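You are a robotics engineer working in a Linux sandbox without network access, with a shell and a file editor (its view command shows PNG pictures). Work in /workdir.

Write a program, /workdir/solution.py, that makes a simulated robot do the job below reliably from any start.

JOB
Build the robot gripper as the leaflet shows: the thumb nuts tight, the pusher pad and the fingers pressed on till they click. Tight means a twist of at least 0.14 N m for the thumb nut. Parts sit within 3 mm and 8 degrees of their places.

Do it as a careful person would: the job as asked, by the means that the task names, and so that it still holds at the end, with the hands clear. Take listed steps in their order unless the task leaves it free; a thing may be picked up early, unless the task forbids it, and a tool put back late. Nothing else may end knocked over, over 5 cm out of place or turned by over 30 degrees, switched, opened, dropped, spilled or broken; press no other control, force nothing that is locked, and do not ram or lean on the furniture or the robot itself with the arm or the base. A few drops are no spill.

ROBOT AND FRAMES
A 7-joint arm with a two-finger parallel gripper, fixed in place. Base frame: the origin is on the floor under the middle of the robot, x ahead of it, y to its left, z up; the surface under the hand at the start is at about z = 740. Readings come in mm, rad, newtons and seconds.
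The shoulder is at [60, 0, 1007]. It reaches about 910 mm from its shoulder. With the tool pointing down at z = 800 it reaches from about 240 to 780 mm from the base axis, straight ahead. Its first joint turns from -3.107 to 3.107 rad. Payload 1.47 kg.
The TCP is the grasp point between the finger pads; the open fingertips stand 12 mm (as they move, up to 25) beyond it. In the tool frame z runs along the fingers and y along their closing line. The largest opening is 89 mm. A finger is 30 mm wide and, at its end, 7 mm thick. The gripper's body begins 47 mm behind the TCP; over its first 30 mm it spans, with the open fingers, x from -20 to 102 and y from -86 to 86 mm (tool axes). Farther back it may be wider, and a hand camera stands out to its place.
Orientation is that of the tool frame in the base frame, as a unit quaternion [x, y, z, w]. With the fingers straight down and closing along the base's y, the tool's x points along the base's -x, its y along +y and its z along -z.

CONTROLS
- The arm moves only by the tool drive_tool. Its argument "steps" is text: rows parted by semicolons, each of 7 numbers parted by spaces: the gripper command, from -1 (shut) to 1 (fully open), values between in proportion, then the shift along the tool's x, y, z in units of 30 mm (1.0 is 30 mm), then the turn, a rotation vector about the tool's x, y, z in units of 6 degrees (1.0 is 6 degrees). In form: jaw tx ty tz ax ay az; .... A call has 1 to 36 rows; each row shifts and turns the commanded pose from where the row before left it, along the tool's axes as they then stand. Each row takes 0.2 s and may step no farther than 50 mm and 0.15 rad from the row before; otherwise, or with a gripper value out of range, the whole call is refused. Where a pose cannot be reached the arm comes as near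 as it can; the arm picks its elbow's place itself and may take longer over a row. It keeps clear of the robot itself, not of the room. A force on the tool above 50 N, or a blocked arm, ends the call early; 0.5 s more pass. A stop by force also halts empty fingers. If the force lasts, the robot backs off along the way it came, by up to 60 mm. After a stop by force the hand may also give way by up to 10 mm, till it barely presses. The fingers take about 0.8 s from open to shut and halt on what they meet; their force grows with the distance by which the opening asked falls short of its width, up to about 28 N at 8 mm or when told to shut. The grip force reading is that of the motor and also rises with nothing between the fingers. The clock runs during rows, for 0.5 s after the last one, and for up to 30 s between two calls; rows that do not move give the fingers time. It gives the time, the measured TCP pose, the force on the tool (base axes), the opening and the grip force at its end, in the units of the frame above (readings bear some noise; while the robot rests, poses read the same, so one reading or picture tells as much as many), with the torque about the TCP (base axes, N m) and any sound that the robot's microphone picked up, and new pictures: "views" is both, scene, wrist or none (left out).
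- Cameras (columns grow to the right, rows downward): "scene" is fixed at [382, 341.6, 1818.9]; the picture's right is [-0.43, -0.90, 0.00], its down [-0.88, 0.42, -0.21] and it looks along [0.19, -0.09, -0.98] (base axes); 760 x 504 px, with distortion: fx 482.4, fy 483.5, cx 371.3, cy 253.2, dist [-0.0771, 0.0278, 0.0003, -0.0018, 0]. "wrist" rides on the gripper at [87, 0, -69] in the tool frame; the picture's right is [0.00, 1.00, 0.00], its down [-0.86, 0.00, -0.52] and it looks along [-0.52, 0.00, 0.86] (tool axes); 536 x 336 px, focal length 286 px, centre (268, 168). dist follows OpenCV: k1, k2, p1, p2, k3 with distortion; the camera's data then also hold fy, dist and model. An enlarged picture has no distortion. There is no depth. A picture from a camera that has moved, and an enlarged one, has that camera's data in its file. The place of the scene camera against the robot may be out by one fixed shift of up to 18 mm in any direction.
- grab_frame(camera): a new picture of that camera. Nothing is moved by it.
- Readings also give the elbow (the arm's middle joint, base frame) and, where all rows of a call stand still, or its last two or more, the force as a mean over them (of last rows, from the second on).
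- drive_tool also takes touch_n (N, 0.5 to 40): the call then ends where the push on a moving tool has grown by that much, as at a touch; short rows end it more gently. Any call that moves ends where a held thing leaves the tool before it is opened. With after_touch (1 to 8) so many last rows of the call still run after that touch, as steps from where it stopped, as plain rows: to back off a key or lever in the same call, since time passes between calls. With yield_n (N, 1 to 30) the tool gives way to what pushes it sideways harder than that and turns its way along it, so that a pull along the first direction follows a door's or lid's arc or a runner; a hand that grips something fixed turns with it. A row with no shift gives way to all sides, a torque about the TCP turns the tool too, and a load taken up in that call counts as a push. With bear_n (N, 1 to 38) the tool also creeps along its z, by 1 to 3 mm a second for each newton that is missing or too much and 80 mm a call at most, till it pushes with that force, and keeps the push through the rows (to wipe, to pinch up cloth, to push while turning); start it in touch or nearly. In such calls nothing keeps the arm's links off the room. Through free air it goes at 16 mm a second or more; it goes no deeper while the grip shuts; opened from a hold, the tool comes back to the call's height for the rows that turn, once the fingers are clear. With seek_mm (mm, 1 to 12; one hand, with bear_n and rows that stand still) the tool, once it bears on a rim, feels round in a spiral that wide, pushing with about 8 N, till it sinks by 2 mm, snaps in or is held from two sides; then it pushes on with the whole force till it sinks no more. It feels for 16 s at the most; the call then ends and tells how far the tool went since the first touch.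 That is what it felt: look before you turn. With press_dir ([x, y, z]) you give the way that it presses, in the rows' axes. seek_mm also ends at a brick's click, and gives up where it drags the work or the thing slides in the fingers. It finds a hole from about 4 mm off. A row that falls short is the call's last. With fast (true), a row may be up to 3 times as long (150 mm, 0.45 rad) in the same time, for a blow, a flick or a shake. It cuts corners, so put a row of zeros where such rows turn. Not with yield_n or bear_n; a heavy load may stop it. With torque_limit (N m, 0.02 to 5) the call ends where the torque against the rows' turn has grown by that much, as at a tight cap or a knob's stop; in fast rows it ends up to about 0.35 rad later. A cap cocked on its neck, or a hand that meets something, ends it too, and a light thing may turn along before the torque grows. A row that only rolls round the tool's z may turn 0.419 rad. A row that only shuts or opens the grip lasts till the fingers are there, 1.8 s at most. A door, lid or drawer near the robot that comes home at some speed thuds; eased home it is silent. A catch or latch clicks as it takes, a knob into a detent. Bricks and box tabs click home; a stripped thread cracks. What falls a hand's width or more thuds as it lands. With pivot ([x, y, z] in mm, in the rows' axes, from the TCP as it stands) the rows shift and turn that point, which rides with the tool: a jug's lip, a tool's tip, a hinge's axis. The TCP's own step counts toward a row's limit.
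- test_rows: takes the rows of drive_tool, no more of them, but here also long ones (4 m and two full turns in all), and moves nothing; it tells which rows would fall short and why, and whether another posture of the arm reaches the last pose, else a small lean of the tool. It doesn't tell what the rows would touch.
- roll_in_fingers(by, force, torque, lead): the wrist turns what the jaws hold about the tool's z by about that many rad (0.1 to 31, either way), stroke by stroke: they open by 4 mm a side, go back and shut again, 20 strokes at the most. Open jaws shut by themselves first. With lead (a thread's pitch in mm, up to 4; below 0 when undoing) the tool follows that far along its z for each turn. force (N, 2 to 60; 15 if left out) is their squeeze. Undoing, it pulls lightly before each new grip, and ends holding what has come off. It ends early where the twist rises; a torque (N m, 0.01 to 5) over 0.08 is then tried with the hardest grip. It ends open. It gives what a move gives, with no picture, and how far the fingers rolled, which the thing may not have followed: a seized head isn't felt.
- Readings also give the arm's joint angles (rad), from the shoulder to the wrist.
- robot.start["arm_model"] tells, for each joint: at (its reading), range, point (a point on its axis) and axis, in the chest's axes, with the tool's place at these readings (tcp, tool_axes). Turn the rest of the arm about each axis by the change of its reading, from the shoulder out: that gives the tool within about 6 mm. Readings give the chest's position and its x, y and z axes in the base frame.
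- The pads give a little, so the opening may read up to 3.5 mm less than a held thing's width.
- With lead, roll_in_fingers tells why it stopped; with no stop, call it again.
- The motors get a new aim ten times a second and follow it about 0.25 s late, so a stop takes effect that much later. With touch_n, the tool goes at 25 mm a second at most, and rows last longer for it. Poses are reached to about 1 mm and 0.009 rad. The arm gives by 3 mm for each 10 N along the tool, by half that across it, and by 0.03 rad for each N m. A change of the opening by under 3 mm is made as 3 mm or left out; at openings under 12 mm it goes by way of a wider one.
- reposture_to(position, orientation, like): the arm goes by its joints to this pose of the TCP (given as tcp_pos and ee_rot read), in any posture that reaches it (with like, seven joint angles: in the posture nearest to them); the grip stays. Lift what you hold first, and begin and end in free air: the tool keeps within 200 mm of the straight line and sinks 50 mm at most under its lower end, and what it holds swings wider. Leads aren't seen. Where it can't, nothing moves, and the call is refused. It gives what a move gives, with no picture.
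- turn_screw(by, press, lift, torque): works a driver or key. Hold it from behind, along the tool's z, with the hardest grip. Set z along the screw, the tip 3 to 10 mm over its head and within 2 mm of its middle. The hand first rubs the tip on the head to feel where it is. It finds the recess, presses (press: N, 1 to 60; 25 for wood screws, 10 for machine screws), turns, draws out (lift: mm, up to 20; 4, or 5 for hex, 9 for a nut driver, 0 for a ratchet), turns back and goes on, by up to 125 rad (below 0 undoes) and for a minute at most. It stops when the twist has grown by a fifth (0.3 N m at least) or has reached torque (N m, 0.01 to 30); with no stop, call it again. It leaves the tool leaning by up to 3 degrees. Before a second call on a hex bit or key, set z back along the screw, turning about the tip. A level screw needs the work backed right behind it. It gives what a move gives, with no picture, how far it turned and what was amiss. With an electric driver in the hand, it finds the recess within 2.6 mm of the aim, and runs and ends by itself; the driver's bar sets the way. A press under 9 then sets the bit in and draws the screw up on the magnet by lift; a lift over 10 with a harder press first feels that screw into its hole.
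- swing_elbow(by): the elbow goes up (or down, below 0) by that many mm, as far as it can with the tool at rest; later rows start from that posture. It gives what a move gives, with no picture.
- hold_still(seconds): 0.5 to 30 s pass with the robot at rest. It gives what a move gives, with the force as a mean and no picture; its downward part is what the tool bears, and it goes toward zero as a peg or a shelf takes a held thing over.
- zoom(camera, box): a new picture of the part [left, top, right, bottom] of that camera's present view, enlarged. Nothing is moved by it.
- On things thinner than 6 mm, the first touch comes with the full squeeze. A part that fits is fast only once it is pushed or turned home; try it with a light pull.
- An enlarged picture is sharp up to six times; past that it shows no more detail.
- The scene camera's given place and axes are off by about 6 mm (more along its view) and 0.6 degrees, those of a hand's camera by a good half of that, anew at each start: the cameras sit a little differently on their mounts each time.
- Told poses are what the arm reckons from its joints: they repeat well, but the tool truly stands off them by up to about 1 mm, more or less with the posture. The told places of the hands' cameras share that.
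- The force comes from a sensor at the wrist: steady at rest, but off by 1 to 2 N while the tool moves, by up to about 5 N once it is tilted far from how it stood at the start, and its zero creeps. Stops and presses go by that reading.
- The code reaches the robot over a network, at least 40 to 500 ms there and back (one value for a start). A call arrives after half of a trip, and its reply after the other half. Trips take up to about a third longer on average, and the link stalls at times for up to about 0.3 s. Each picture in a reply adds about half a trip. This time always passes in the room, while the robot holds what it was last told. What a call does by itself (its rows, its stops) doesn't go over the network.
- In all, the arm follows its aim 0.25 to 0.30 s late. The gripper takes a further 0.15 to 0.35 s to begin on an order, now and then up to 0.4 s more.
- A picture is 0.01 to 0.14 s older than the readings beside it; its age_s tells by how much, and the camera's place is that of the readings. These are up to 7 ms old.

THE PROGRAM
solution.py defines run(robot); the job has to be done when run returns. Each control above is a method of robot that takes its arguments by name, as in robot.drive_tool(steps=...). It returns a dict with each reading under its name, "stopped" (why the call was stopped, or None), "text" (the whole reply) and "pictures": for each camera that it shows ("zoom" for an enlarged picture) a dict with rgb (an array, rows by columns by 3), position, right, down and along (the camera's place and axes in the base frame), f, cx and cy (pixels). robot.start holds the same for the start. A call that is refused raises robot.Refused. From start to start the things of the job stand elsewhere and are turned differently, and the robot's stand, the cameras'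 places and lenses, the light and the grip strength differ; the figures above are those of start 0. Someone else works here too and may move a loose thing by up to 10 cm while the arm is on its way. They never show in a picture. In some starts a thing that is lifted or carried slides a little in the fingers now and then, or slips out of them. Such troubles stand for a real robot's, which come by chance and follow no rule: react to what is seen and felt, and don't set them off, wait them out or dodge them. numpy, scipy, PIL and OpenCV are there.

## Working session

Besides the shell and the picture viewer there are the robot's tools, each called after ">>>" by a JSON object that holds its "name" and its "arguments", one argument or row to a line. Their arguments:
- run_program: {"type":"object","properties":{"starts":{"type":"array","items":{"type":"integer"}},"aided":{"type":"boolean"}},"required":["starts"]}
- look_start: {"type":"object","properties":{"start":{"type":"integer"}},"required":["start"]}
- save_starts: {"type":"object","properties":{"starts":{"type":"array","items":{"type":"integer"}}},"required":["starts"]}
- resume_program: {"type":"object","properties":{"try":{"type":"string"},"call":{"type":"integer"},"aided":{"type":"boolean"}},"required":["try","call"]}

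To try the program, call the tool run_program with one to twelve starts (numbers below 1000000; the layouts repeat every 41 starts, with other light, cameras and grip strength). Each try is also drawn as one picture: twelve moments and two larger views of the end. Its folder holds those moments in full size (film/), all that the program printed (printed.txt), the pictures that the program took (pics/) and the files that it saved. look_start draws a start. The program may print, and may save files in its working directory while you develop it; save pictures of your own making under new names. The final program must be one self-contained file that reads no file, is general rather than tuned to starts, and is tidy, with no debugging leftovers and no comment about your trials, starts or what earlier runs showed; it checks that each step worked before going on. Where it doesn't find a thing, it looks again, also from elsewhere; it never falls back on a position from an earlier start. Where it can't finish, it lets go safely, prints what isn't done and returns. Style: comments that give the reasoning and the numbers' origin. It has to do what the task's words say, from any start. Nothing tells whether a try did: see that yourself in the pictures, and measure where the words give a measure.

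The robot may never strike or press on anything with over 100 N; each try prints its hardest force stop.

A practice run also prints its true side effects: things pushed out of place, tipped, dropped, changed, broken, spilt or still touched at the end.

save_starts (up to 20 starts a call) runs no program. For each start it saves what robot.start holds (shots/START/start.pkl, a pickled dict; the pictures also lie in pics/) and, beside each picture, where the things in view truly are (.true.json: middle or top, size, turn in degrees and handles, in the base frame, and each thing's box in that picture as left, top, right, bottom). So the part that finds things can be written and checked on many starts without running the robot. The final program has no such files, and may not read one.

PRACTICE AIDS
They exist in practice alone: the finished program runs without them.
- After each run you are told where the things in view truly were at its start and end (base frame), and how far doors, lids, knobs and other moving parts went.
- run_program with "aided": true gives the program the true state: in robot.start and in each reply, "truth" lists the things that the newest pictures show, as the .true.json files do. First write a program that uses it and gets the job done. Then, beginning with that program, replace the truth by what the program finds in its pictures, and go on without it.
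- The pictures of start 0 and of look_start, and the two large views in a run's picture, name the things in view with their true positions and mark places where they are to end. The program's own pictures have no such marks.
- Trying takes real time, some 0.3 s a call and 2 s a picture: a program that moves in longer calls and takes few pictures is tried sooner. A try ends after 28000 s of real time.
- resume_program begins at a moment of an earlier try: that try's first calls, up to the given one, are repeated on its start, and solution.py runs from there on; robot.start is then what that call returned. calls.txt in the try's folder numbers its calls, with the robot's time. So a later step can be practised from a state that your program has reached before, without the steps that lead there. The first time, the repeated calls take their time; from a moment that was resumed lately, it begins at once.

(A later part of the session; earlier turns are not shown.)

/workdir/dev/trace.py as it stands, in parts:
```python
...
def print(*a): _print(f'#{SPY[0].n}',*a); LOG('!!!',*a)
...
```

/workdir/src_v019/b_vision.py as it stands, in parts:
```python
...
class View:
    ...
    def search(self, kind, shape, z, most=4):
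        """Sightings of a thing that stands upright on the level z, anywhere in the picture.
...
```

>>> {"name": "run_program", "arguments": {
  "starts": [8,9,11,12,13,14,15,16]
}}

```text
start 8: the program ran to its end; ended at 651 s after 361 calls; force stops 0; side effects: none; picture: runs/019_start8/film.png
truly, at the start (base frame, mm): gripper body middle [602.0, 82.0, 780.0], turned 78.0 degrees; red spring middle [743.0, 307.0, 777.0], turned -84.0 degrees; piston middle [664.0, 299.0, 796.0], turned -84.0 degrees; base jaw middle [541.0, 467.0, 779.0], turned -84.0 degrees; grip sleeve middle [556.0, -151.0, 770.0], turned -67.0 degrees; base jaw middle [549.0, 383.0, 779.0], turned -84.0 degrees; grip sleeve middle [588.0, -229.0, 770.0], turned -67.0 degrees; base jaw middle [558.0, 298.0, 779.0], turned -84.0 degrees; grip sleeve middle [621.0, -308.0, 770.0], turned -67.0 degrees; gripper cover middle [679.0, 441.0, 770.0], turned -84.0 degrees; gripper finger middle [482.0, -182.0, 778.0], turned -67.0 degrees; thumb nut middle [630.0, -120.0, 767.0], turned -67.0 degrees; gripper finger middle [514.0, -260.0, 778.0], turned -67.0 degrees; thumb nut middle [662.0, -199.0, 767.0], turned -67.0 degrees; gripper finger middle [547.0, -339.0, 778.0], turned -67.0 degrees; thumb nut middle [695.0, -277.0, 767.0], turned -67.0 degrees
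truly, at the end (base frame, mm): gripper body middle [602.0, 83.0, 780.0], turned 78.0 degrees; base jaw middle [613.0, 49.0, 807.0], turned -73.0 degrees; grip sleeve middle [626.0, 108.0, 844.0], turned -3.0 degrees; base jaw middle [568.0, 90.0, 807.0], turned 168.0 degrees; grip sleeve middle [570.0, 90.0, 844.0], turned -56.0 degrees; base jaw middle [627.0, 109.0, 807.0], turned 48.0 degrees; grip sleeve middle [613.0, 51.0, 844.0], turned -111.0 degrees; gripper cover middle [603.0, 82.0, 814.0], turned -163.0 degrees; gripper finger middle [630.0, 113.0, 837.0], turned 48.0 degrees; thumb nut middle [572.0, 49.0, 825.0], turned -19.0 degrees; gripper finger middle [563.0, 92.0, 837.0], turned 167.0 degrees; thumb nut middle [646.0, 73.0, 825.0], turned -63.0 degrees; gripper finger middle [615.0, 44.0, 837.0], turned -73.0 degrees; thumb nut middle [589.0, 125.0, 825.0], turned -116.0 degrees; pusher pad middle [603.0, 82.0, 837.0], turned -67.0 degrees; robot gripper leaflet middle [928.0, 104.0, 873.0], turned -87.0 degrees
#210 Setback: the finger slipped out of the fingers.

start 9: the program ran to its end; ended at 656 s after 322 calls; force stops 0; side effects: none; picture: runs/019_start9/film.png
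truly, at the start (base frame, mm): gripper body middle [575.0, 136.0, 780.0], turned -14.0 degrees; red spring middle [633.0, 334.0, 777.0], turned -80.0 degrees; piston middle [554.0, 321.0, 796.0], turned -80.0 degrees; base jaw middle [421.0, 481.0, 779.0], turned -80.0 degrees; grip sleeve middle [537.0, -89.0, 770.0], turned -110.0 degrees; base jaw middle [435.0, 397.0, 779.0], turned -80.0 degrees; grip sleeve middle [508.0, -168.0, 770.0], turned -110.0 degrees; base jaw middle [449.0, 314.0, 779.0], turned -80.0 degrees; grip sleeve middle [478.0, -248.0, 770.0], turned -110.0 degrees; gripper cover middle [561.0, 464.0, 770.0], turned -80.0 degrees; gripper finger middle [462.0, -61.0, 778.0], turned -110.0 degrees; thumb nut middle [612.0, -116.0, 767.0], turned -110.0 degrees; gripper finger middle [433.0, -141.0, 778.0], turned -110.0 degrees; thumb nut middle [583.0, -196.0, 767.0], turned -110.0 degrees; gripper finger middle [403.0, -220.0, 778.0], turned -110.0 degrees; thumb nut middle [553.0, -276.0, 767.0], turned -110.0 degrees
truly, at the end (base frame, mm): gripper body middle [575.0, 135.0, 780.0], turned -14.0 degrees; base jaw middle [601.0, 111.0, 807.0], turned -44.0 degrees; grip sleeve middle [583.0, 168.0, 844.0], turned -26.0 degrees; base jaw middle [542.0, 126.0, 807.0], turned -163.0 degrees; grip sleeve middle [543.0, 127.0, 844.0], turned -71.0 degrees; base jaw middle [584.0, 170.0, 807.0], turned 76.0 degrees; grip sleeve middle [600.0, 112.0, 844.0], turned -121.0 degrees; gripper cover middle [575.0, 136.0, 814.0], turned -134.0 degrees; gripper finger middle [585.0, 175.0, 837.0], turned 76.0 degrees; thumb nut middle [564.0, 92.0, 825.0], turned -27.0 degrees; gripper finger middle [537.0, 124.0, 837.0], turned -163.0 degrees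; thumb nut middle [618.0, 148.0, 825.0], turned -73.0 degrees; gripper finger middle [605.0, 107.0, 837.0], turned -44.0 degrees; thumb nut middle [542.0, 167.0, 825.0], turned -118.0 degrees; pusher pad middle [575.0, 136.0, 837.0], turned -44.0 degrees; robot gripper leaflet middle [859.0, 93.0, 873.0], turned -90.0 degrees

start 11: the program ran to its end; ended at 785 s after 355 calls; force stops 0; side effects: none; picture: runs/019_start11/film.png
truly, at the start (base frame, mm): gripper body middle [483.0, -10.0, 780.0], turned 137.0 degrees; red spring middle [628.0, 236.0, 777.0], turned -81.0 degrees; piston middle [549.0, 224.0, 796.0], turned -81.0 degrees; base jaw middle [419.0, 387.0, 779.0], turned -81.0 degrees; grip sleeve middle [505.0, -241.0, 770.0], turned -75.0 degrees; base jaw middle [431.0, 303.0, 779.0], turned -81.0 degrees; grip sleeve middle [527.0, -323.0, 770.0], turned -75.0 degrees; base jaw middle [444.0, 219.0, 779.0], turned -81.0 degrees; grip sleeve middle [549.0, -406.0, 770.0], turned -75.0 degrees; gripper cover middle [558.0, 367.0, 770.0], turned -81.0 degrees; gripper finger middle [428.0, -262.0, 778.0], turned -75.0 degrees; thumb nut middle [583.0, -221.0, 767.0], turned -75.0 degrees; gripper finger middle [450.0, -344.0, 778.0], turned -75.0 degrees; thumb nut middle [604.0, -303.0, 767.0], turned -75.0 degrees; gripper finger middle [471.0, -426.0, 778.0], turned -75.0 degrees; thumb nut middle [626.0, -385.0, 767.0], turned -75.0 degrees
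truly, at the end (base frame, mm): gripper body middle [483.0, -10.0, 780.0], turned 137.0 degrees; base jaw middle [472.0, 24.0, 807.0], turned 107.0 degrees; grip sleeve middle [459.0, -36.0, 844.0], turned 0.0 degrees; base jaw middle [518.0, -18.0, 807.0], turned -13.0 degrees; grip sleeve middle [516.0, -18.0, 844.0], turned -54.0 degrees; base jaw middle [458.0, -37.0, 807.0], turned -133.0 degrees; grip sleeve middle [473.0, 22.0, 844.0], turned -108.0 degrees; gripper cover middle [483.0, -10.0, 814.0], turned -102.0 degrees; gripper finger middle [455.0, -40.0, 837.0], turned -133.0 degrees; thumb nut middle [513.0, 23.0, 825.0], turned -20.0 degrees; gripper finger middle [523.0, -19.0, 837.0], turned -13.0 degrees; thumb nut middle [439.0, 0.0, 825.0], turned -59.0 degrees; gripper finger middle [471.0, 28.0, 837.0], turned 107.0 degrees; thumb nut middle [496.0, -53.0, 825.0], turned -114.0 degrees; pusher pad middle [483.0, -10.0, 837.0], turned -65.0 degrees; gripper parts board middle [520.0, 316.0, 755.0], turned -81.0 degrees
#85 Setback: the jaw slipped out of the fingers.

start 12: the program ran to its end; ended at 630 s after 329 calls; force stops 0; side effects: none; picture: runs/019_start12/film.png
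truly, at the start (base frame, mm): gripper body middle [574.0, -13.0, 780.0], turned -35.0 degrees; red spring middle [755.0, 211.0, 777.0], turned -80.0 degrees; piston middle [676.0, 196.0, 796.0], turned -80.0 degrees; base jaw middle [540.0, 354.0, 779.0], turned -80.0 degrees; grip sleeve middle [560.0, -243.0, 770.0], turned -88.0 degrees; base jaw middle [556.0, 271.0, 779.0], turned -80.0 degrees; grip sleeve middle [562.0, -328.0, 770.0], turned -88.0 degrees; base jaw middle [571.0, 187.0, 779.0], turned -80.0 degrees; grip sleeve middle [565.0, -413.0, 770.0], turned -88.0 degrees; gripper cover middle [680.0, 340.0, 770.0], turned -80.0 degrees; gripper finger middle [480.0, -245.0, 778.0], turned -88.0 degrees; thumb nut middle [640.0, -240.0, 767.0], turned -88.0 degrees; gripper finger middle [482.0, -330.0, 778.0], turned -88.0 degrees; thumb nut middle [642.0, -325.0, 767.0], turned -88.0 degrees; gripper finger middle [485.0, -415.0, 778.0], turned -88.0 degrees; thumb nut middle [645.0, -410.0, 767.0], turned -88.0 degrees
truly, at the end (base frame, mm): gripper body middle [574.0, -12.0, 780.0], turned -35.0 degrees; base jaw middle [539.0, -9.0, 807.0], turned 175.0 degrees; grip sleeve middle [589.0, -43.0, 844.0], turned -131.0 degrees; base jaw middle [595.0, 17.0, 807.0], turned 55.0 degrees; grip sleeve middle [594.0, 16.0, 844.0], turned -3.0 degrees; grip sleeve middle [540.0, -10.0, 844.0], turned -56.0 degrees; gripper cover middle [574.0, -12.0, 814.0], turned -155.0 degrees; gripper finger middle [592.0, -49.0, 837.0], turned -65.0 degrees; thumb nut middle [555.0, 28.0, 825.0], turned -133.0 degrees; gripper finger middle [598.0, 21.0, 837.0], turned 55.0 degrees; thumb nut middle [548.0, -49.0, 825.0], turned -12.0 degrees; gripper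 finger middle [533.0, -9.0, 837.0], turned 175.0 degrees; thumb nut middle [619.0, -16.0, 825.0], turned -61.0 degrees; pusher pad middle [574.0, -12.0, 837.0], turned -167.0 degrees; gripper parts board middle [644.0, 287.0, 755.0], turned -80.0 degrees; gripper fittings board middle [562.0, -328.0, 750.0], turned -88.0 degrees

start 13: the program ran to its end; ended at 708 s after 355 calls; force stops 0; side effects: none; picture: runs/019_start13/film.png
truly, at the start (base frame, mm): gripper body middle [517.0, 59.0, 780.0], turned 56.0 degrees; red spring middle [614.0, 240.0, 777.0], turned -100.0 degrees; piston middle [535.0, 254.0, 796.0], turned -100.0 degrees; base jaw middle [462.0, 449.0, 779.0], turned -100.0 degrees; grip sleeve middle [448.0, -181.0, 770.0], turned -86.0 degrees; base jaw middle [448.0, 365.0, 779.0], turned -100.0 degrees; grip sleeve middle [453.0, -266.0, 770.0], turned -86.0 degrees; base jaw middle [433.0, 282.0, 779.0], turned -100.0 degrees; grip sleeve middle [458.0, -351.0, 770.0], turned -86.0 degrees; gripper cover middle [588.0, 387.0, 770.0], turned -100.0 degrees; gripper finger middle [368.0, -186.0, 778.0], turned -86.0 degrees; thumb nut middle [528.0, -176.0, 767.0], turned -86.0 degrees; gripper finger middle [373.0, -271.0, 778.0], turned -86.0 degrees; thumb nut middle [533.0, -261.0, 767.0], turned -86.0 degrees; gripper finger middle [378.0, -356.0, 778.0], turned -86.0 degrees; thumb nut middle [538.0, -346.0, 767.0], turned -86.0 degrees
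truly, at the end (base frame, mm): gripper body middle [517.0, 59.0, 780.0], turned 56.0 degrees; base jaw middle [488.0, 80.0, 807.0], turned 145.0 degrees; grip sleeve middle [515.0, 25.0, 844.0], turned 16.0 degrees; base jaw middle [550.0, 74.0, 807.0], turned 25.0 degrees; grip sleeve middle [548.0, 74.0, 844.0], turned -30.0 degrees; base jaw middle [515.0, 23.0, 807.0], turned -94.0 degrees; grip sleeve middle [490.0, 79.0, 844.0], turned -81.0 degrees; gripper cover middle [518.0, 59.0, 814.0], turned 175.0 degrees; gripper finger middle [515.0, 18.0, 837.0], turned -96.0 degrees; thumb nut middle [521.0, 104.0, 825.0], turned 18.0 degrees; gripper finger middle [554.0, 77.0, 837.0], turned 24.0 degrees; thumb nut middle [477.0, 40.0, 825.0], turned -42.0 degrees; gripper finger middle [484.0, 83.0, 837.0], turned 145.0 degrees; thumb nut middle [555.0, 34.0, 825.0], turned -88.0 degrees; pusher pad middle [518.0, 59.0, 837.0], turned -51.0 degrees; gripper parts board middle [536.0, 350.0, 755.0], turned -100.0 degrees

start 14: the program ran to its end; ended at 644 s after 337 calls; force stops 0; side effects: none; picture: runs/019_start14/film.png
truly, at the start (base frame, mm): gripper body middle [639.0, -13.0, 780.0], turned -179.0 degrees; red spring middle [677.0, 198.0, 777.0], turned -90.0 degrees; piston middle [597.0, 197.0, 796.0], turned -90.0 degrees; base jaw middle [491.0, 377.0, 779.0], turned -90.0 degrees; grip sleeve middle [574.0, -253.0, 770.0], turned -117.0 degrees; base jaw middle [492.0, 292.0, 779.0], turned -90.0 degrees; grip sleeve middle [536.0, -329.0, 770.0], turned -117.0 degrees; base jaw middle [492.0, 207.0, 779.0], turned -90.0 degrees; grip sleeve middle [498.0, -405.0, 770.0], turned -117.0 degrees; gripper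 cover middle [626.0, 337.0, 770.0], turned -90.0 degrees; gripper finger middle [502.0, -217.0, 778.0], turned -117.0 degrees; thumb nut middle [645.0, -288.0, 767.0], turned -117.0 degrees; gripper finger middle [464.0, -293.0, 778.0], turned -117.0 degrees; thumb nut middle [607.0, -365.0, 767.0], turned -117.0 degrees; gripper finger middle [426.0, -369.0, 778.0], turned -117.0 degrees; thumb nut middle [569.0, -441.0, 767.0], turned -117.0 degrees
truly, at the end (base frame, mm): gripper body middle [639.0, -13.0, 780.0], turned -179.0 degrees; base jaw middle [640.0, -49.0, 807.0], turned -89.0 degrees; grip sleeve middle [668.0, 4.0, 844.0], turned -61.0 degrees; base jaw middle [608.0, 4.0, 807.0], turned 152.0 degrees; grip sleeve middle [610.0, 3.0, 844.0], turned -110.0 degrees; base jaw middle [670.0, 6.0, 807.0], turned 31.0 degrees; grip sleeve middle [640.0, -47.0, 844.0], turned -159.0 degrees; gripper cover middle [639.0, -13.0, 814.0], turned -178.0 degrees; gripper finger middle [674.0, 8.0, 837.0], turned 30.0 degrees; thumb nut middle [600.0, -36.0, 825.0], turned -59.0 degrees; gripper finger middle [604.0, 6.0, 837.0], turned 151.0 degrees; thumb nut middle [678.0, -35.0, 825.0], turned -110.0 degrees; gripper finger middle [640.0, -54.0, 837.0], turned -89.0 degrees; thumb nut middle [638.0, 32.0, 825.0], turned 25.0 degrees; pusher pad middle [639.0, -13.0, 837.0], turned -86.0 degrees; robot gripper leaflet middle [891.0, 4.0, 873.0], turned -84.0 degrees

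start 15: the program ran to its end; ended at 706 s after 333 calls; force stops 0; side effects: none; picture: runs/019_start15/film.png
truly, at the start (base frame, mm): gripper body middle [450.0, 64.0, 780.0], turned -169.0 degrees; red spring middle [531.0, 258.0, 777.0], turned -108.0 degrees; piston middle [455.0, 282.0, 796.0], turned -108.0 degrees; base jaw middle [410.0, 486.0, 779.0], turned -108.0 degrees; grip sleeve middle [428.0, -140.0, 770.0], turned -62.0 degrees; base jaw middle [384.0, 405.0, 779.0], turned -108.0 degrees; grip sleeve middle [467.0, -216.0, 770.0], turned -62.0 degrees; base jaw middle [358.0, 323.0, 779.0], turned -108.0 degrees; grip sleeve middle [507.0, -291.0, 770.0], turned -62.0 degrees; gripper cover middle [526.0, 406.0, 770.0], turned -108.0 degrees; gripper finger middle [357.0, -177.0, 778.0], turned -62.0 degrees; thumb nut middle [499.0, -103.0, 767.0], turned -62.0 degrees; gripper finger middle [396.0, -253.0, 778.0], turned -62.0 degrees; thumb nut middle [538.0, -179.0, 767.0], turned -62.0 degrees; gripper finger middle [436.0, -328.0, 778.0], turned -62.0 degrees; thumb nut middle [578.0, -254.0, 767.0], turned -62.0 degrees
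truly, at the end (base frame, mm): gripper body middle [450.0, 64.0, 780.0], turned -169.0 degrees; base jaw middle [476.0, 87.0, 807.0], turned 40.0 degrees; grip sleeve middle [419.0, 74.0, 844.0], turned -62.0 degrees; base jaw middle [457.0, 28.0, 807.0], turned -79.0 degrees; grip sleeve middle [457.0, 30.0, 844.0], turned -114.0 degrees; base jaw middle [417.0, 75.0, 807.0], turned 161.0 degrees; grip sleeve middle [475.0, 86.0, 844.0], turned 11.0 degrees; gripper cover middle [450.0, 64.0, 814.0], turned -169.0 degrees; gripper finger middle [412.0, 77.0, 837.0], turned 161.0 degrees; thumb nut middle [492.0, 49.0, 825.0], turned -69.0 degrees; gripper finger middle [458.0, 23.0, 837.0], turned -80.0 degrees; thumb nut middle [441.0, 108.0, 825.0], turned 62.0 degrees; gripper finger middle [480.0, 90.0, 837.0], turned 40.0 degrees; thumb nut middle [416.0, 34.0, 825.0], turned 15.0 degrees; pusher pad middle [450.0, 64.0, 837.0], turned -170.0 degrees; robot gripper leaflet middle [795.0, 101.0, 873.0], turned -84.0 degrees

start 16: the program ran to its end; ended at 888 s after 492 calls; force stops 0; side effects: none; picture: runs/019_start16/film.png
truly, at the start (base frame, mm): gripper body middle [596.0, 1.0, 780.0], turned 157.0 degrees; red spring middle [741.0, 214.0, 777.0], turned -80.0 degrees; piston middle [662.0, 199.0, 796.0], turned -80.0 degrees; base jaw middle [526.0, 358.0, 779.0], turned -80.0 degrees; grip sleeve middle [651.0, -213.0, 770.0], turned -99.0 degrees; base jaw middle [542.0, 274.0, 779.0], turned -80.0 degrees; grip sleeve middle [638.0, -297.0, 770.0], turned -99.0 degrees; base jaw middle [557.0, 190.0, 779.0], turned -80.0 degrees; grip sleeve middle [625.0, -381.0, 770.0], turned -99.0 degrees; gripper cover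 middle [666.0, 342.0, 770.0], turned -80.0 degrees; gripper finger middle [572.0, -201.0, 778.0], turned -99.0 degrees; thumb nut middle [730.0, -225.0, 767.0], turned -99.0 degrees; gripper finger middle [559.0, -285.0, 778.0], turned -99.0 degrees; thumb nut middle [717.0, -309.0, 767.0], turned -99.0 degrees; gripper finger middle [546.0, -369.0, 778.0], turned -99.0 degrees; thumb nut middle [704.0, -393.0, 767.0], turned -99.0 degrees
truly, at the end (base frame, mm): gripper body middle [596.0, 1.0, 780.0], turned 157.0 degrees; base jaw middle [632.0, 5.0, 807.0], turned 7.0 degrees; grip sleeve middle [576.0, 29.0, 844.0], turned -129.0 degrees; base jaw middle [582.0, -31.0, 807.0], turned -113.0 degrees; grip sleeve middle [583.0, -30.0, 844.0], turned -1.0 degrees; base jaw middle [575.0, 30.0, 807.0], turned 127.0 degrees; grip sleeve middle [630.0, 5.0, 844.0], turned -60.0 degrees; gripper cover middle [596.0, 1.0, 814.0], turned -83.0 degrees; gripper finger middle [572.0, 34.0, 837.0], turned 128.0 degrees; thumb nut middle [623.0, -35.0, 825.0], turned -121.0 degrees; gripper finger middle [580.0, -36.0, 837.0], turned -113.0 degrees; thumb nut middle [614.0, 42.0, 825.0], turned 0.0 degrees; gripper finger middle [637.0, 6.0, 837.0], turned 7.0 degrees; thumb nut middle [551.0, -4.0, 825.0], turned -61.0 degrees; pusher pad middle [596.0, 1.0, 837.0], turned -156.0 degrees; robot gripper leaflet middle [921.0, 56.0, 873.0], turned -96.0 degrees
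#68 Setback: the jaw slipped out of the fingers.
#100 Setback: the jaw slipped out of the fingers.
#164 Setback: the jaw slipped out of the fingers.
#196 Setback: the jaw slipped out of the fingers.
#251 Setback: the cover slipped out of the fingers.
```

```bash
cd /workdir && for s in 8 9 11 12 13 14 15 16; do f=$(find runs/019_start$s -name trace.txt); echo "== $s $(grep ^cal $f) $(tail -1 $f)"; echo -n " body sup: "; grep -E "v[0-9]+ body" $f | sed 's/.*sup=\([0-9.]*\).*/\1/' | tr '\n' ' '; echo; done
```

```text
== 8 cal [ 4.95  1.42 -0.95 -0.13 -0.1   0.02] 742.3680667603189 [0.39 0.88 0.95 0.8 ] END real 1037
 body sup: 0.99 0.90 0.95 0.92 0.97 0.94 0.84 0.78 0.69 0.69 0.61 0.55 0.69 0.57 0.52 0.58 0.61 0.51 0.59 0.61 0.49 
== 9 cal [ 2.37  0.12 -1.31 -0.09  0.22 -0.21] 741.2242819235672 [0.97 0.96 0.94 0.93] END real 1033
 body sup: 0.98 0.96 0.93 0.94 0.94 0.97 0.86 0.84 0.86 0.87 0.74 0.53 0.67 0.58 0.63 0.70 0.55 0.61 0.70 0.63 
== 11 cal [-0.2   2.61 -9.87  0.04 -0.38  0.21] 740.7357063626484 [0.97 0.89 0.97 0.92] END real 1185
 body sup: 1.00 0.89 0.97 0.92 0.92 0.91 0.83 0.77 0.85 0.76 0.81 0.61 0.61 0.69 0.55 0.64 0.63 0.64 0.70 0.67 0.68 
== 12 cal [ 3.08  0.19 -0.89 -0.36 -0.15  0.24] 740.8263687606097 [0.96 0.95 0.92 0.94] END real 1028
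 body sup: 0.98 0.96 0.92 0.95 0.92 0.91 0.91 0.81 0.77 0.80 0.64 0.62 0.53 0.62 0.63 0.62 0.66 0.62 0.61 0.66 
== 13 cal [ 0.28  0.86 -2.58 -0.26 -0.66  0.63] 741.2552425041762 [0.78 0.89 0.92 0.87] END real 1164
 body sup: 0.99 0.90 0.93 0.89 0.92 0.91 0.86 0.92 0.78 0.73 0.61 0.69 0.58 0.61 0.62 0.59 0.60 0.54 0.55 0.58 
== 14 cal [-1.84 -3.61 -0.92  0.04 -0.4  -0.08] 740.9974222970036 [0.51 0.93 0.88 0.89] END real 1065
 body sup: 0.98 0.89 0.90 0.89 0.90 0.88 0.88 0.81 0.75 0.69 0.63 0.59 0.55 0.59 0.64 0.63 0.62 0.57 0.66 0.63 
== 15 cal [-3.48 -1.64 -5.92 -0.08  0.02  0.15] 739.7154852699579 [0.9  0.8  0.94 0.87] END real 1072
 body sup: 1.00 1.00 1.00 1.00 0.91 0.95 0.88 0.90 0.93 0.85 0.65 0.69 0.67 0.63 0.58 0.64 0.64 0.61 0.63 0.61 0.62 0.64 0.59 
== 16 cal [-0.21  0.09 -5.42  0.01  0.11 -0.08] 741.3393757520341 [0.36 0.88 0.78 0.88] END real 1341
 body sup: 0.99 0.90 0.87 0.91 0.95 0.92 0.82 0.82 0.81 0.76 0.59 0.60 0.75 0.62 0.73 0.52 0.58 0.62 0.53 0.56 0.56 0.60 0.59 0.64 0.58 
```

```bash
cd /workdir && cat > dev/stat.py <<'E'
import sys,re,glob,collections
for d in sys.argv[1:]:
    f=glob.glob(d+'/**/trace.txt',recursive=True)[0]
    steps=[];cur=None
    for l in open(f):
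        if l.startswith('=== step'):
            cur=dict(name=l.split()[3][:3]+l.split()[2],g=0,f=0,p=0,set=0,maxF=0); steps.append(cur)
        if cur is None: continue
        if "'touch_n': 6" in l: cur['g']+=1
        if "'touch_n': 16" in l: cur['f']+=1
        if "'touch_n': 38" in l: cur['p']+=1
        if l.startswith('!!!'): cur['set']+=1
        m=re.search(r'F=\[([^\]]*)\]',l)
        if m: cur['maxF']=max(cur['maxF'],sum(float(x)**2 for x in m[1].split())**.5)
    print(d.split('/')[-1],' '.join(f"{s['name']}:{s['g']}{'f%d'%s['f'] if s['f'] else ''}{'p%d'%s['p'] if s['p'] else ''}{'!'*s['set']}" for s in steps),'maxF %.0f'%max(s['maxF'] for s in steps))
E
python3 dev/stat.py runs/019_start*
```

```text
019_start11 spr0:1 pis1:1 jaw2:1 jaw3:1! jaw4:1 cov5:1 thu6:1 thu7:1 thu8:1 pus9:1p1 fin10:1p1 fin11:1p1 fin12:1p1 sle13:1 sle14:1 sle15:1 maxF 20
019_start12 spr0:1 pis1:1 jaw2:1 jaw3:1 jaw4:1 cov5:1 thu6:1 thu7:1 thu8:1 pus9:1p2 fin10:1p1 fin11:1p1 fin12:1p2 sle13:1 sle14:1 sle15:1 maxF 24
019_start13 spr0:1 pis1:1 jaw2:4 jaw3:1 jaw4:1 cov5:1 thu6:1 thu7:1 thu8:1 pus9:1p1 fin10:1f1p1 fin11:3f2p1 fin12:4f2p1 sle13:1 sle14:1 sle15:1 maxF 19
019_start14 spr0:1 pis1:1 jaw2:1 jaw3:1 jaw4:1f1 cov5:1 thu6:1 thu7:1 thu8:1 pus9:1p1 fin10:1f1p2 fin11:1p1 fin12:1p2 sle13:3 sle14:1 sle15:1 maxF 22
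019_start15 spr0:1 pis1:3 jaw2:1 jaw3:1 jaw4:1 cov5:1 thu6:1 thu7:1 thu8:1 pus9:1p1 fin10:1p1 fin11:1p1 fin12:1p1 sle13:1 sle14:1 sle15:1 maxF 23
019_start16 spr0:1 pis1:1 jaw2:1!! jaw3:1 jaw4:3!! cov5:1! thu6:1 thu7:1 thu8:1 pus9:1p1 fin10:1p2 fin11:1p1 fin12:1f1p1 sle13:1 sle14:1 sle15:1 maxF 22
019_start8 spr0:1 pis1:1 jaw2:1 jaw3:1 jaw4:1 cov5:1 thu6:1 thu7:1 thu8:1 pus9:1f1p2 fin10:1f1p1! fin11:1p1 fin12:1p1 sle13:1f1 sle14:1 sle15:1 maxF 22
019_start9 spr0:1 pis1:1 jaw2:1 jaw3:1 jaw4:1 cov5:1 thu6:1 thu7:1 thu8:1 pus9:1p1 fin10:1p1 fin11:1p1 fin12:1p1 sle13:1 sle14:1 sle15:1 maxF 18
```

```bash
cd /workdir && f=$(find runs/019_start13 -name trace.txt); echo $f; awk '/=== step 2 /,/=== step 3 /' $f | cut -c1-170; awk '/=== step 12 /,/=== step 13 /' $f | cut -c1-170
```

```text
runs/019_start13/trace.txt
=== step 2 jaw at call 63 real 164
  #64 drive 11  t=148 p=[432.4 276.7 874.5] F=[ 0.4 -0.1  0.3] w=23.3  
  v013 jaw sup=0.86 at=[433.15 282.43 761.26] yaw=-100.7 d=[-0.68  0.47  0.    0.    0.   -0.49] px/mm=3.7
  v014 jaw sup=0.69 at=[431.29 272.58 761.26] yaw=79.3 d=[ 0.66 -0.38  0.    0.    0.   -0.51] px/mm=3.7
  plan wrist=43 lean=0 clutter=0.00
  #66 drive 11 {'touch_n': 5} t=153 p=[432.4 277.8 804.7] F=[ 0.1 -0.1  0.3] w=23.3  
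  #67 drive 1  t=155 p=[432.4 277.8 804.8] F=[-0.2  0.   0.7] w=13.9  
  #68 drive 4  t=156 p=[432.7 278.  834.2] F=[ 0.  -0.4 -1.8] w=13.9  
  #69 drive 14  t=160 p=[512.8  19.4 908.9] F=[ 0.  -0.1 -1. ] w=13.9  
  v015 jaw sup=0.79 at=[513.25  23.75 865.35] yaw=-95.5 d=[ 0.07 -0.02 -0.12 -0.   -0.1   0.  ] px/mm=3.9
  held moved [-0.07 -0.02  0.12] [-0.  -0.1 -0. ]
  v016 body sup=0.86 at=[518.2   59.81 741.2 ] yaw=-95.3 d=[ 0.14  0.62 -0.06  0.    0.    0.06] px/mm=1.9
  #72 drive 3  t=162 p=[514.8  19.3 908.2] F=[ 0.1 -0.2 -1.4] w=13.9  
  #73 drive 5  t=164 p=[514.6  19.2 851.9] F=[ 0.  -0.2 -1.3] w=13.9  
  #74 drive 13 {'touch_n': 6} t=166 p=[514.5  19.2 847. ] F=[-1.2 -0.2  0.2] w=13.9 stopped in row 5: TOUCH 
  #75 drive 3  t=167 p=[514.2  19.2 857. ] F=[ 0.  -0.5 -1.4] w=13.9  
  #76 drive 4  t=169 p=[514.7  20.9 851.4] F=[ 0.1 -0.4 -1.3] w=13.9  
  #77 drive 13 {'touch_n': 6} t=171 p=[514.8  20.1 846.7] F=[-0.7 -0.8  0.3] w=13.9 stopped in row 6: TOUCH 
  #78 drive 3  t=172 p=[514.4  20.4 856.9] F=[ 0.  -0.3 -1.5] w=13.9  
  #79 drive 4  t=174 p=[514.4  19.2 852.2] F=[-0.1 -0.2 -1.5] w=13.9  
  #80 drive 13 {'touch_n': 6} t=176 p=[514.1  19.2 846.3] F=[ 0.7 -0.3 -1.5] w=13.9 stopped in row 6: TOUCH 
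  #81 drive 3  t=177 p=[515.   18.3 857.4] F=[-0.1 -0.3 -1.3] w=13.9  
  #82 drive 4  t=179 p=[514.1  19.2 851.8] F=[ 0.1 -0.5 -1.4] w=13.9  
  #83 drive 13 {'touch_n': 6} t=182 p=[514.3  19.4 832.7] F=[-0.3 -0.3  0.6] w=13.9 stopped in row 13: TOUCH 
  #84 drive 3  t=184 p=[514.3  19.4 832.7] F=[-0.1 -0.3  0.1] w=13.9  
  #85 drive 1  t=185 p=[514.3  19.4 832.7] F=[-0.2 -0.4  0.1] w=23.5  
  #86 drive 5  t=187 p=[514.6  19.5 857.5] F=[-0.1 -0.3  0.1] w=23.5  
  #87 drive 3  t=188 p=[514.4  19.5 888.3] F=[ 0.1 -0.1  0. ] w=59.5  
  v017 jaw sup=0.88 at=[515.09  24.66 789.32] yaw=-96.0 d=[-0.62  0.12  0.13  0.    0.   -0.78] px/mm=4.5
=== step 3 jaw at call 88 real 271
=== step 12 finger at call 268 real 857
  #269 drive 20  t=544 p=[ 380.1 -352.8  859.4] F=[ 0.1 -0.5  0.1] w=25.2  
  v068 finger sup=0.86 at=[ 379.45 -354.99  761.26] yaw=-87.4 d=[ 3.21  0.59  0.    0.    0.   -1.25] px/mm=4.3
  v069 finger sup=0.52 at=[ 379.51 -354.92  761.26] yaw=92.5 d=[-3.14 -0.66  0.    0.    0.   -1.43] px/mm=4.3
  plan wrist=-39 lean=0 clutter=0.00
  #271 drive 10 {'touch_n': 5} t=549 p=[ 380.8 -354.7  790.4] F=[ 0.1 -0.3 -0.1] w=25.2  
  #272 drive 1  t=550 p=[ 380.8 -354.7  790.4] F=[ 0.1 -0.4 -0.2] w=16.1  
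  #273 drive 4  t=552 p=[ 379.3 -355.2  819.1] F=[-0.1 -0.4 -0.4] w=16.1  
  #274 drive 36  t=560 p=[486.8  83.6 910.5] F=[ 0.  -0.5 -0.2] w=16.1  
  #275 drive 1  t=561 p=[486.8  83.5 910.5] F=[ 0.2 -0.3 -0.3] w=16.1  
  v070 finger sup=0.66 at=[486.96  83.42 880.69] yaw=144.4 d=[-0.    0.36 -0.59 -0.   -0.01  0.  ] px/mm=4.3
  held moved [-0.   -0.36  0.59] [-0.    0.01 -0.  ]
  v071 body sup=0.60 at=[517.38  59.58 741.4 ] yaw=-95.3 d=[ 1.25  0.04  0.15  0.    0.   -0.08] px/mm=2.4
  v072 jaw sup=0.73 at=[488.22  80.16 789.44] yaw=143.8 d=[-0.21  0.08  0.03  0.    0.   -0.85] px/mm=4.5
  #279 drive 3  t=564 p=[485.2  83.9 910.4] F=[ 0.2 -0.6 -0.3] w=16.1  
  #280 drive 5  t=566 p=[484.4  83.1 860.1] F=[ 0.1 -0.2  0.1] w=16.1  
  #281 drive 8 {'touch_n': 6} t=568 p=[485.   82.5 854.7] F=[-0.1 -0.4  0.3] w=16.1 stopped in row 6: TOUCH 
  #282 drive 7 {'touch_n': 16} t=570 p=[484.6  82.6 853.8] F=[-0.1 -0.3 -0.2] w=16.1 stopped in row 6: TOUCH 
  #283 drive 3  t=571 p=[484.1  83.7 865.8] F=[ 0.2 -0.2 -0.2] w=16.1  
  #284 drive 4  t=573 p=[483.8  84.6 860.2] F=[ 0.1 -0.4 -0.2] w=16.1  
  #285 drive 8 {'touch_n': 6} t=575 p=[484.2  84.4 856.2] F=[ 0.1 -0.8  0. ] w=16.1 stopped in row 5: TOUCH 
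  #286 drive 3  t=576 p=[484.1  83.7 865. ] F=[ 0.1 -0.4 -0.1] w=16.1  
  #287 drive 4  t=578 p=[485.2  82.6 860.1] F=[ 0.1 -0.4 -0.3] w=16.1  
  #288 drive 8 {'touch_n': 6} t=580 p=[484.9  82.7 854.8] F=[ 0.  -0.4  0.1] w=16.1 stopped in row 6: TOUCH 
  #289 drive 7 {'touch_n': 16} t=582 p=[485.3  82.7 854.5] F=[-0.8 -0.4  1.1] w=16.1 stopped in row 6: TOUCH 
  #290 drive 3  t=583 p=[485.2  82.6 865.2] F=[ 0.1 -0.4 -0.1] w=16.1  
  #291 drive 4  t=584 p=[484.1  82.4 860.1] F=[ 0.1 -0.2 -0.2] w=16.1  
  #292 drive 8 {'touch_n': 6} t=587 p=[484.1  82.7 849.5] F=[ 0.  -0.4  0.8] w=16.1 stopped in row 8: TOUCH 
  #293 drive 3  t=588 p=[484.2  82.7 849.5] F=[ 0.2 -0.2  0.4] w=16.1  
  #294 drive 1  t=590 p=[484.2  82.7 849.5] F=[ 0.2 -0.4  0.1] w=24.7  
  #295 drive 5  t=592 p=[484.2  82.3 874.2] F=[ 0.1 -0.4 -0.2] w=24.7  
  #296 drive 3  t=593 p=[484.3  83.6 903.9] F=[ 0.  -0.4 -0.1] w=59.5  
  v073 finger sup=0.87 at=[483.58  83.73 820.91] yaw=142.9 d=[ 0.85 -0.15  1.47  0.    0.   -0.92] px/mm=5.2
  #298 drive 8  t=596 p=[489.7  79.  884. ] F=[0.2 0.  0.3] w=0.0  
  #299 drive 13 {'touch_n': 38} t=600 p=[488.8  79.1 879.2] F=[-1.3 -2.9 17.5] w=0.0  ['heard: snap']
  #300 drive 5  t=601 p=[490.2  79.6 884.9] F=[ 0.  -0.5 -0.1] w=0.0  
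  #301 drive 3  t=603 p=[489.9  79.4 901.1] F=[ 0.1 -0.3  0. ] w=0.0  
  #302 drive 3  t=604 p=[489.9  79.  927. ] F=[ 0.1 -0.5 -0.1] w=60.0  
  v074 finger sup=0.92 at=[483.29  83.96 820.52] yaw=143.9 d=[ 1.23 -0.16  1.08  0.    0.    0.06] px/mm=5.4
=== step 13 sleeve at call 303 real 1010
```

```bash
cd /workdir && f=$(find runs/019_start16 -name trace.txt); awk '/=== step 2 /,/=== step 3 /' $f | cut -c1-190 | grep -v "drive [0-9]*  t=.* w=8[89]"; awk '/=== step 5 /,/=== step 6 /' $f | cut -c1-190| grep -v "drive [0-9]*  t=.* w=8[89]"
```

```text
=== step 2 jaw at call 63 real 154
  #64 drive 25  t=134 p=[558.6 185.  874.3] F=[ 0.1 -0.1 -0.1] w=23.2  
  v013 jaw sup=0.81 at=[557.58 189.51 761.34] yaw=-79.5 d=[ 0.31  0.31  0.    0.    0.   -0.11] px/mm=3.8
  v014 jaw sup=0.71 at=[559.4  179.67 761.34] yaw=100.4 d=[-0.33 -0.29  0.    0.    0.   -0.17] px/mm=3.7
  plan wrist=80 lean=0 clutter=0.00
  #66 drive 11 {'touch_n': 5} t=138 p=[558.4 184.6 804.1] F=[ 0.2 -0.3  0.4] w=23.2  
  #67 drive 1  t=139 p=[558.4 184.6 804.1] F=[0.2 0.  0.1] w=14.0  
  #68 drive 5  t=141 p=[558.3 185.  834.6] F=[ 0.3 -0.2  0.3] w=0.0 stopped in row 5: the held thing left the tool 
!!! Setback: the jaw slipped out of the fingers.
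=== retry at call 68
  #69 drive 19  t=145 p=[575.4  28.5 899.5] F=[0.3 0.1 0.1] w=59.6  
  v015 body sup=0.82 at=[596.55   0.1  741.38] yaw=127.0 d=[ 0.12 -0.25  0.04  0.    0.    0.02] px/mm=2.0
  v016 jaw sup=0.12 at=[576.67  29.68 789.26] yaw=127.3 d=[-0.31 -1.9  -0.11  0.    0.    0.36] px/mm=4.5
  #72 drive 5  t=147 p=[574.6  28.1 999.7] F=[ 0.3 -0.2 -0.2] w=59.6  
  #73 repos   t=149 p=[ 416.4  130.2 1065.1] F=[-0.3  0.   0.1] w=59.6  
  #96 drive 25  t=200 p=[557.4 188.1 875.5] F=[ 0.5 -0.2  0.2] w=23.2  
  v017 jaw sup=0.79 at=[556.65 192.07 761.34] yaw=-74.1 d=[0.27 0.06 0.   0.   0.   0.05] px/mm=3.8
  v018 jaw sup=0.70 at=[559.38 182.45 761.34] yaw=105.8 d=[-0.28 -0.06  0.    0.    0.   -0.05] px/mm=3.7
  plan wrist=85 lean=0 clutter=0.00
  #98 drive 11 {'touch_n': 5} t=204 p=[558.2 187.3 804.1] F=[0.2 0.1 0.4] w=23.2  
  #99 drive 1  t=206 p=[558.5 186.9 804.4] F=[ 0.6 -1.2  1.3] w=14.0  
  #100 drive 4  t=207 p=[557.9 187.5 834.1] F=[-0.1 -0.3  0.4] w=0.0 stopped in row 4: the held thing left the tool 
!!! Setback: the jaw slipped out of the fingers.
=== retry at call 100
  #101 drive 19  t=211 p=[574.6  28.7 899.8] F=[0.3 0.2 0.2] w=59.6  
  v019 body sup=0.82 at=[596.69   0.04 741.52] yaw=127.0 d=[-0.13 -0.08  0.18  0.    0.   -0.  ] px/mm=2.0
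  v020 jaw sup=0.14 at=[576.78  29.61 789.59] yaw=126.7 d=[-0.3  -1.87  0.07  0.    0.   -0.26] px/mm=4.5
  #104 drive 5  t=213 p=[574.4  28.5 999.8] F=[ 0.3 -0.2  0.3] w=59.6  
  #105 repos   t=215 p=[ 417.   129.9 1064.9] F=[ 0.  -0.4  0.2] w=59.6  
  #128 drive 25  t=265 p=[559.3 185.8 874.4] F=[ 0.2 -0.1  0.2] w=23.2  
  v021 jaw sup=0.79 at=[557.64 190.32 761.34] yaw=-71.7 d=[ 0.16 -0.04  0.    0.    0.   -0.29] px/mm=3.8
  v022 jaw sup=0.71 at=[560.78 180.82 761.34] yaw=108.2 d=[-0.17  0.1   0.    0.    0.   -0.34] px/mm=3.7
  plan wrist=88 lean=0 clutter=0.00
  #130 drive 11 {'touch_n': 5} t=269 p=[559.7 185.6 804.7] F=[-0.1 -0.1  0. ] w=23.2  
  #131 drive 1  t=270 p=[559.7 185.6 804.8] F=[ 0.1 -0.1  0.3] w=14.0  
  #132 drive 4  t=272 p=[559.3 185.8 834. ] F=[ 0.3 -0.2 -1.2] w=14.0  
  #133 drive 28  t=278 p=[572.   32.5 907.6] F=[-0.2  0.3 -1.2] w=14.0  
  v023 jaw sup=0.79 at=[574.97  28.91 863.95] yaw=126.9 d=[ 0.01 -0.03 -0.32  0.   -0.02  0.  ] px/mm=3.9
  held moved [-0.01 -0.03  0.32] [-0.   -0.02 -0.  ]
  v024 body sup=0.81 at=[596.39   0.17 741.36] yaw=126.9 d=[ 0.28  0.16  0.02  0.    0.   -0.06] px/mm=1.9
  #136 drive 3  t=279 p=[570.9  33.5 908.1] F=[-0.2 -0.3 -1.4] w=14.0  
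  #137 drive 5  t=281 p=[572.4  32.6 852.6] F=[ 0.1 -0.2 -1.4] w=14.0  
  #138 drive 13 {'touch_n': 6} t=284 p=[572.2  32.4 832.5] F=[-0.6 -0.6  0.5] w=14.0 stopped in row 13: TOUCH 
  #139 drive 3  t=285 p=[572.2  32.4 832.5] F=[ 0.  -0.1  0.3] w=14.0  
  #140 drive 1  t=286 p=[572.2  32.4 832.5] F=[-0.1 -0.1  0.6] w=23.7  
  #141 drive 5  t=288 p=[572.3  32.  857.2] F=[-0.1 -0.4  0.3] w=23.7  
  #142 drive 3  t=289 p=[571.9  33.2 888.3] F=[ 0.  -0.2  0.1] w=59.6  
  v025 jaw sup=0.85 at=[575.64  28.45 789.46] yaw=127.0 d=[-0.82 -0.39  0.09  0.    0.    0.07] px/mm=4.5
=== step 3 jaw at call 143 real 401
=== step 5 cover at call 245 real 656
  #246 drive 14  t=491 p=[667.8 340.6 864.2] F=[-0.1 -0.4 -0.4] w=44.4  
  v044 cover sup=0.83 at=[667.24 341.64 761.34] yaw=10.5 d=[ 0.02  0.92  0.    0.    0.   -0.07] px/mm=2.2
  plan wrist=11 lean=0 clutter=0.00
  #248 drive 10 {'touch_n': 5} t=495 p=[667.4 341.8 795.4] F=[-0.3 -0.8  0.3] w=44.4  
  #249 drive 1  t=497 p=[667.4 341.9 795.4] F=[ 0.  -0.4  0.2] w=36.1  
  #250 drive 4  t=498 p=[667.4 341.7 824.6] F=[-0.1 -0.3 -2.8] w=36.1  
  #251 drive 19  t=500 p=[651.9 299.7 898.7] F=[-0.3 -0.3  0. ] w=0.0 stopped in row 5: the held thing left the tool 
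!!! Setback: the cover slipped out of the fingers.
=== retry at call 251
  #252 drive 13  t=504 p=[596.    0.4 899.4] F=[ 0.1 -0.2 -0.1] w=60.5  
  v045 body sup=0.62 at=[596.47  -0.03 741.34] yaw=127.0 d=[0.06 0.06 0.   0.   0.   0.04] px/mm=2.2
  v046 cover sup=0.27 at=[596.9    0.25 800.01] yaw=127.3 d=[-0.04 -0.51 -5.33  0.    0.    0.3 ] px/mm=2.5
  #255 drive 5  t=506 p=[ 596.2   -0.3 1000. ] F=[-0.2 -0.3 -0.1] w=60.5  
  #256 repos   t=508 p=[ 416.9  130.2 1064.9] F=[-0.3 -0.9 -0.1] w=60.5  
  #279 drive 23  t=543 p=[668.3 338.5 862.4] F=[ 0.2 -0.5 -0.1] w=43.9  
  v047 cover sup=0.82 at=[666.68 340.36 761.34] yaw=10.4 d=[-0.    0.81  0.    0.    0.   -0.08] px/mm=2.2
  plan wrist=11 lean=0 clutter=0.00
  #281 drive 10 {'touch_n': 5} t=547 p=[666.8 339.2 794.3] F=[ 0.2 -0.2  0. ] w=43.9  
  #282 drive 1  t=548 p=[666.7 339.5 794.5] F=[0.3 0.  0.2] w=36.1  
  #283 drive 5  t=550 p=[666.2 340.4 824.6] F=[-0.2 -0.2 -2.5] w=36.1  
  #284 drive 18  t=554 p=[524.9 -54.7 897.6] F=[ 0.1 -0.4 -2.4] w=36.1  
  v048 cover sup=0.66 at=[525.08 -54.42 864.04] yaw=126.8 d=[-0.05 -0.14 -0.37  0.04  0.   -0.05] px/mm=2.5
  held moved [0.14 0.05 0.37] [ 0.   -0.04  0.05]
  v049 body sup=0.73 at=[596.51   0.71 741.51] yaw=127.3 d=[ 0.56 -0.48  0.17  0.    0.    0.38] px/mm=1.5
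  #287 drive 5  t=556 p=[596.1   0.8 897.3] F=[ 0.2 -0.4 -2.8] w=36.1  
  #288 drive 4  t=558 p=[595.3   0.4 876. ] F=[-0.1 -0.7 -2.4] w=36.1  
  #289 drive 18 {'touch_n': 6} t=562 p=[595.5  -0.4 843.5] F=[-0.3 -0.5 -2.6] w=36.1  
  #290 drive 3  t=563 p=[595.6  -0.4 843.7] F=[-0.2 -0.6 -2.6] w=36.1  
  #291 drive 1  t=564 p=[595.6  -0.4 843.7] F=[-0.1 -0.2 -0.3] w=38.4  
  #292 drive 5  t=566 p=[595.4  -0.5 868.6] F=[0.1 0.  0. ] w=38.4  
  #293 drive 3  t=567 p=[595.7  -0.1 894.4] F=[ 0.  -0.4  0.2] w=59.6  
  v050 cover sup=0.58 at=[596.94   0.33 805.12] yaw=127.2 d=[-0.56 -0.11 -0.39  0.    0.   -0.15] px/mm=2.5
=== step 6 thumb nut at call 294 real 760
```

```bash
cd /workdir && for f in $(find runs -name trace.txt | sort); do grep -B2 "slipped out" $f | grep -v '^--' | awk -v f=$(echo $f | cut -d/ -f2) '{a[NR%3]=$0} /slipped/{print f, $4, "|", substr(a[(NR+1)%3],1,60), "|", substr(a[(NR+2)%3],1,125)}'; done | sed 's/F=\[[^]]*\]//g; s/the held thing.*tool/LEFT/' | cut -c1-220; grep -h -i "thud" $(find runs -name trace.txt) | cut -c1-200 | head
```

```text
017_start10 jaw |   #84 drive 5  t=170 p=[506.2 411.8 834. ]   w=0.0 stopped in row 4: LEFT 
017_start10 sleeve |   #545 drive 5  t=1037 p=[ 560.2 -317.1  826.4]   w=0.0 stopped in row 10: LEFT ['h
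017_start10 sleeve |   #596 drive 5  t=1116 p=[ 515.2 -388.7  826.1]   w=0.0 stopped in row 7: LEFT ['he
017_start5 jaw |   #101 drive 1  t=201 p=[511.3 303.1 804.6]   |   #102 drive 4  t=202 p=[511.3 303.3 833.6]  w=0.0 stopped in row 4: LEFT 
017_start5 jaw |   #133 drive 1  t=270 p=[514.5 303.  804.1]   w=0.0 stopped in row 4: LEFT 
017_start8 jaw |   #532 drive 4  t=891 p=[550.8 377.2 835.2]   w=0.0 stopped in row 11: LEFT ['heard
017_start8 thumb |   #614 drive 4  t=1046 p=[ 662.8 -198.4  821.5]   w=0.0 stopped in row 6: LEFT ['he
019_start11 jaw |   #84 drive 5  t=205 p=[431.5 297.6 834.1]   w=0.0 stopped in row 4: LEFT 
019_start16 jaw |   #67 drive 1  t=139 p=[558.4 184.6 804.1]  w |   #68 drive 5  t=141 p=[558.3 185.  834.6]  w=0.0 stopped in row 5: LEFT 
019_start16 jaw |   #99 drive 1  t=206 p=[558.5 186.9 804.4]   w=0.0 stopped in row 4: LEFT 
019_start16 jaw |   #163 drive 1  t=329 p=[529.  351.6 804.4]   w=0.0 stopped in row 4: LEFT 
019_start16 jaw |   #195 drive 1  t=394 p=[529.4 351.9 804.1]   w=0.0 stopped in row 5: LEFT 
019_start16 cover |   #250 drive 4  t=498 p=[667.4 341.7 824.6]   w=0.0 stopped in row 5: LEFT 
019_start8 finger |   #209 drive 4  t=397 p=[ 482.3 -181.8  820.8]   w=0.0 stopped in row 6: LEFT ['hea
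  #546 drive 16  t=1040 p=[ 574.6 -108.1  916.9] F=[ 0.1 -0.1 -0.3] w=0.0 stopped in row 10: the held thing left the tool ['heard: thud']
  #597 drive 19  t=1118 p=[ 518.  -276.8  915.8] F=[-0.8 -0.3 -0.6] w=0.0 stopped in row 7: the held thing left the tool ['heard: thud']
  #210 drive 22  t=399 p=[ 506.4 -133.2  900.8] F=[-0.2  0.3  0.1] w=0.0 stopped in row 6: the held thing left the tool ['heard: thud']
  #533 drive 21  t=894 p=[555.5 232.3 908.6] F=[ 0.  -0.1  0.6] w=0.0 stopped in row 11: the held thing left the tool ['heard: thud']
  #615 drive 15  t=1048 p=[ 638.8 -134.   894. ] F=[-0.8  0.   0.6] w=0.0 stopped in row 6: the held thing left the tool ['heard: thud']
  #303 drive 17  t=1103 p=[511.7 -81.  915.4] F=[-0.1 -0.6  0.2] w=0.0 stopped in row 11: the held thing left the tool ['heard: thud']
```

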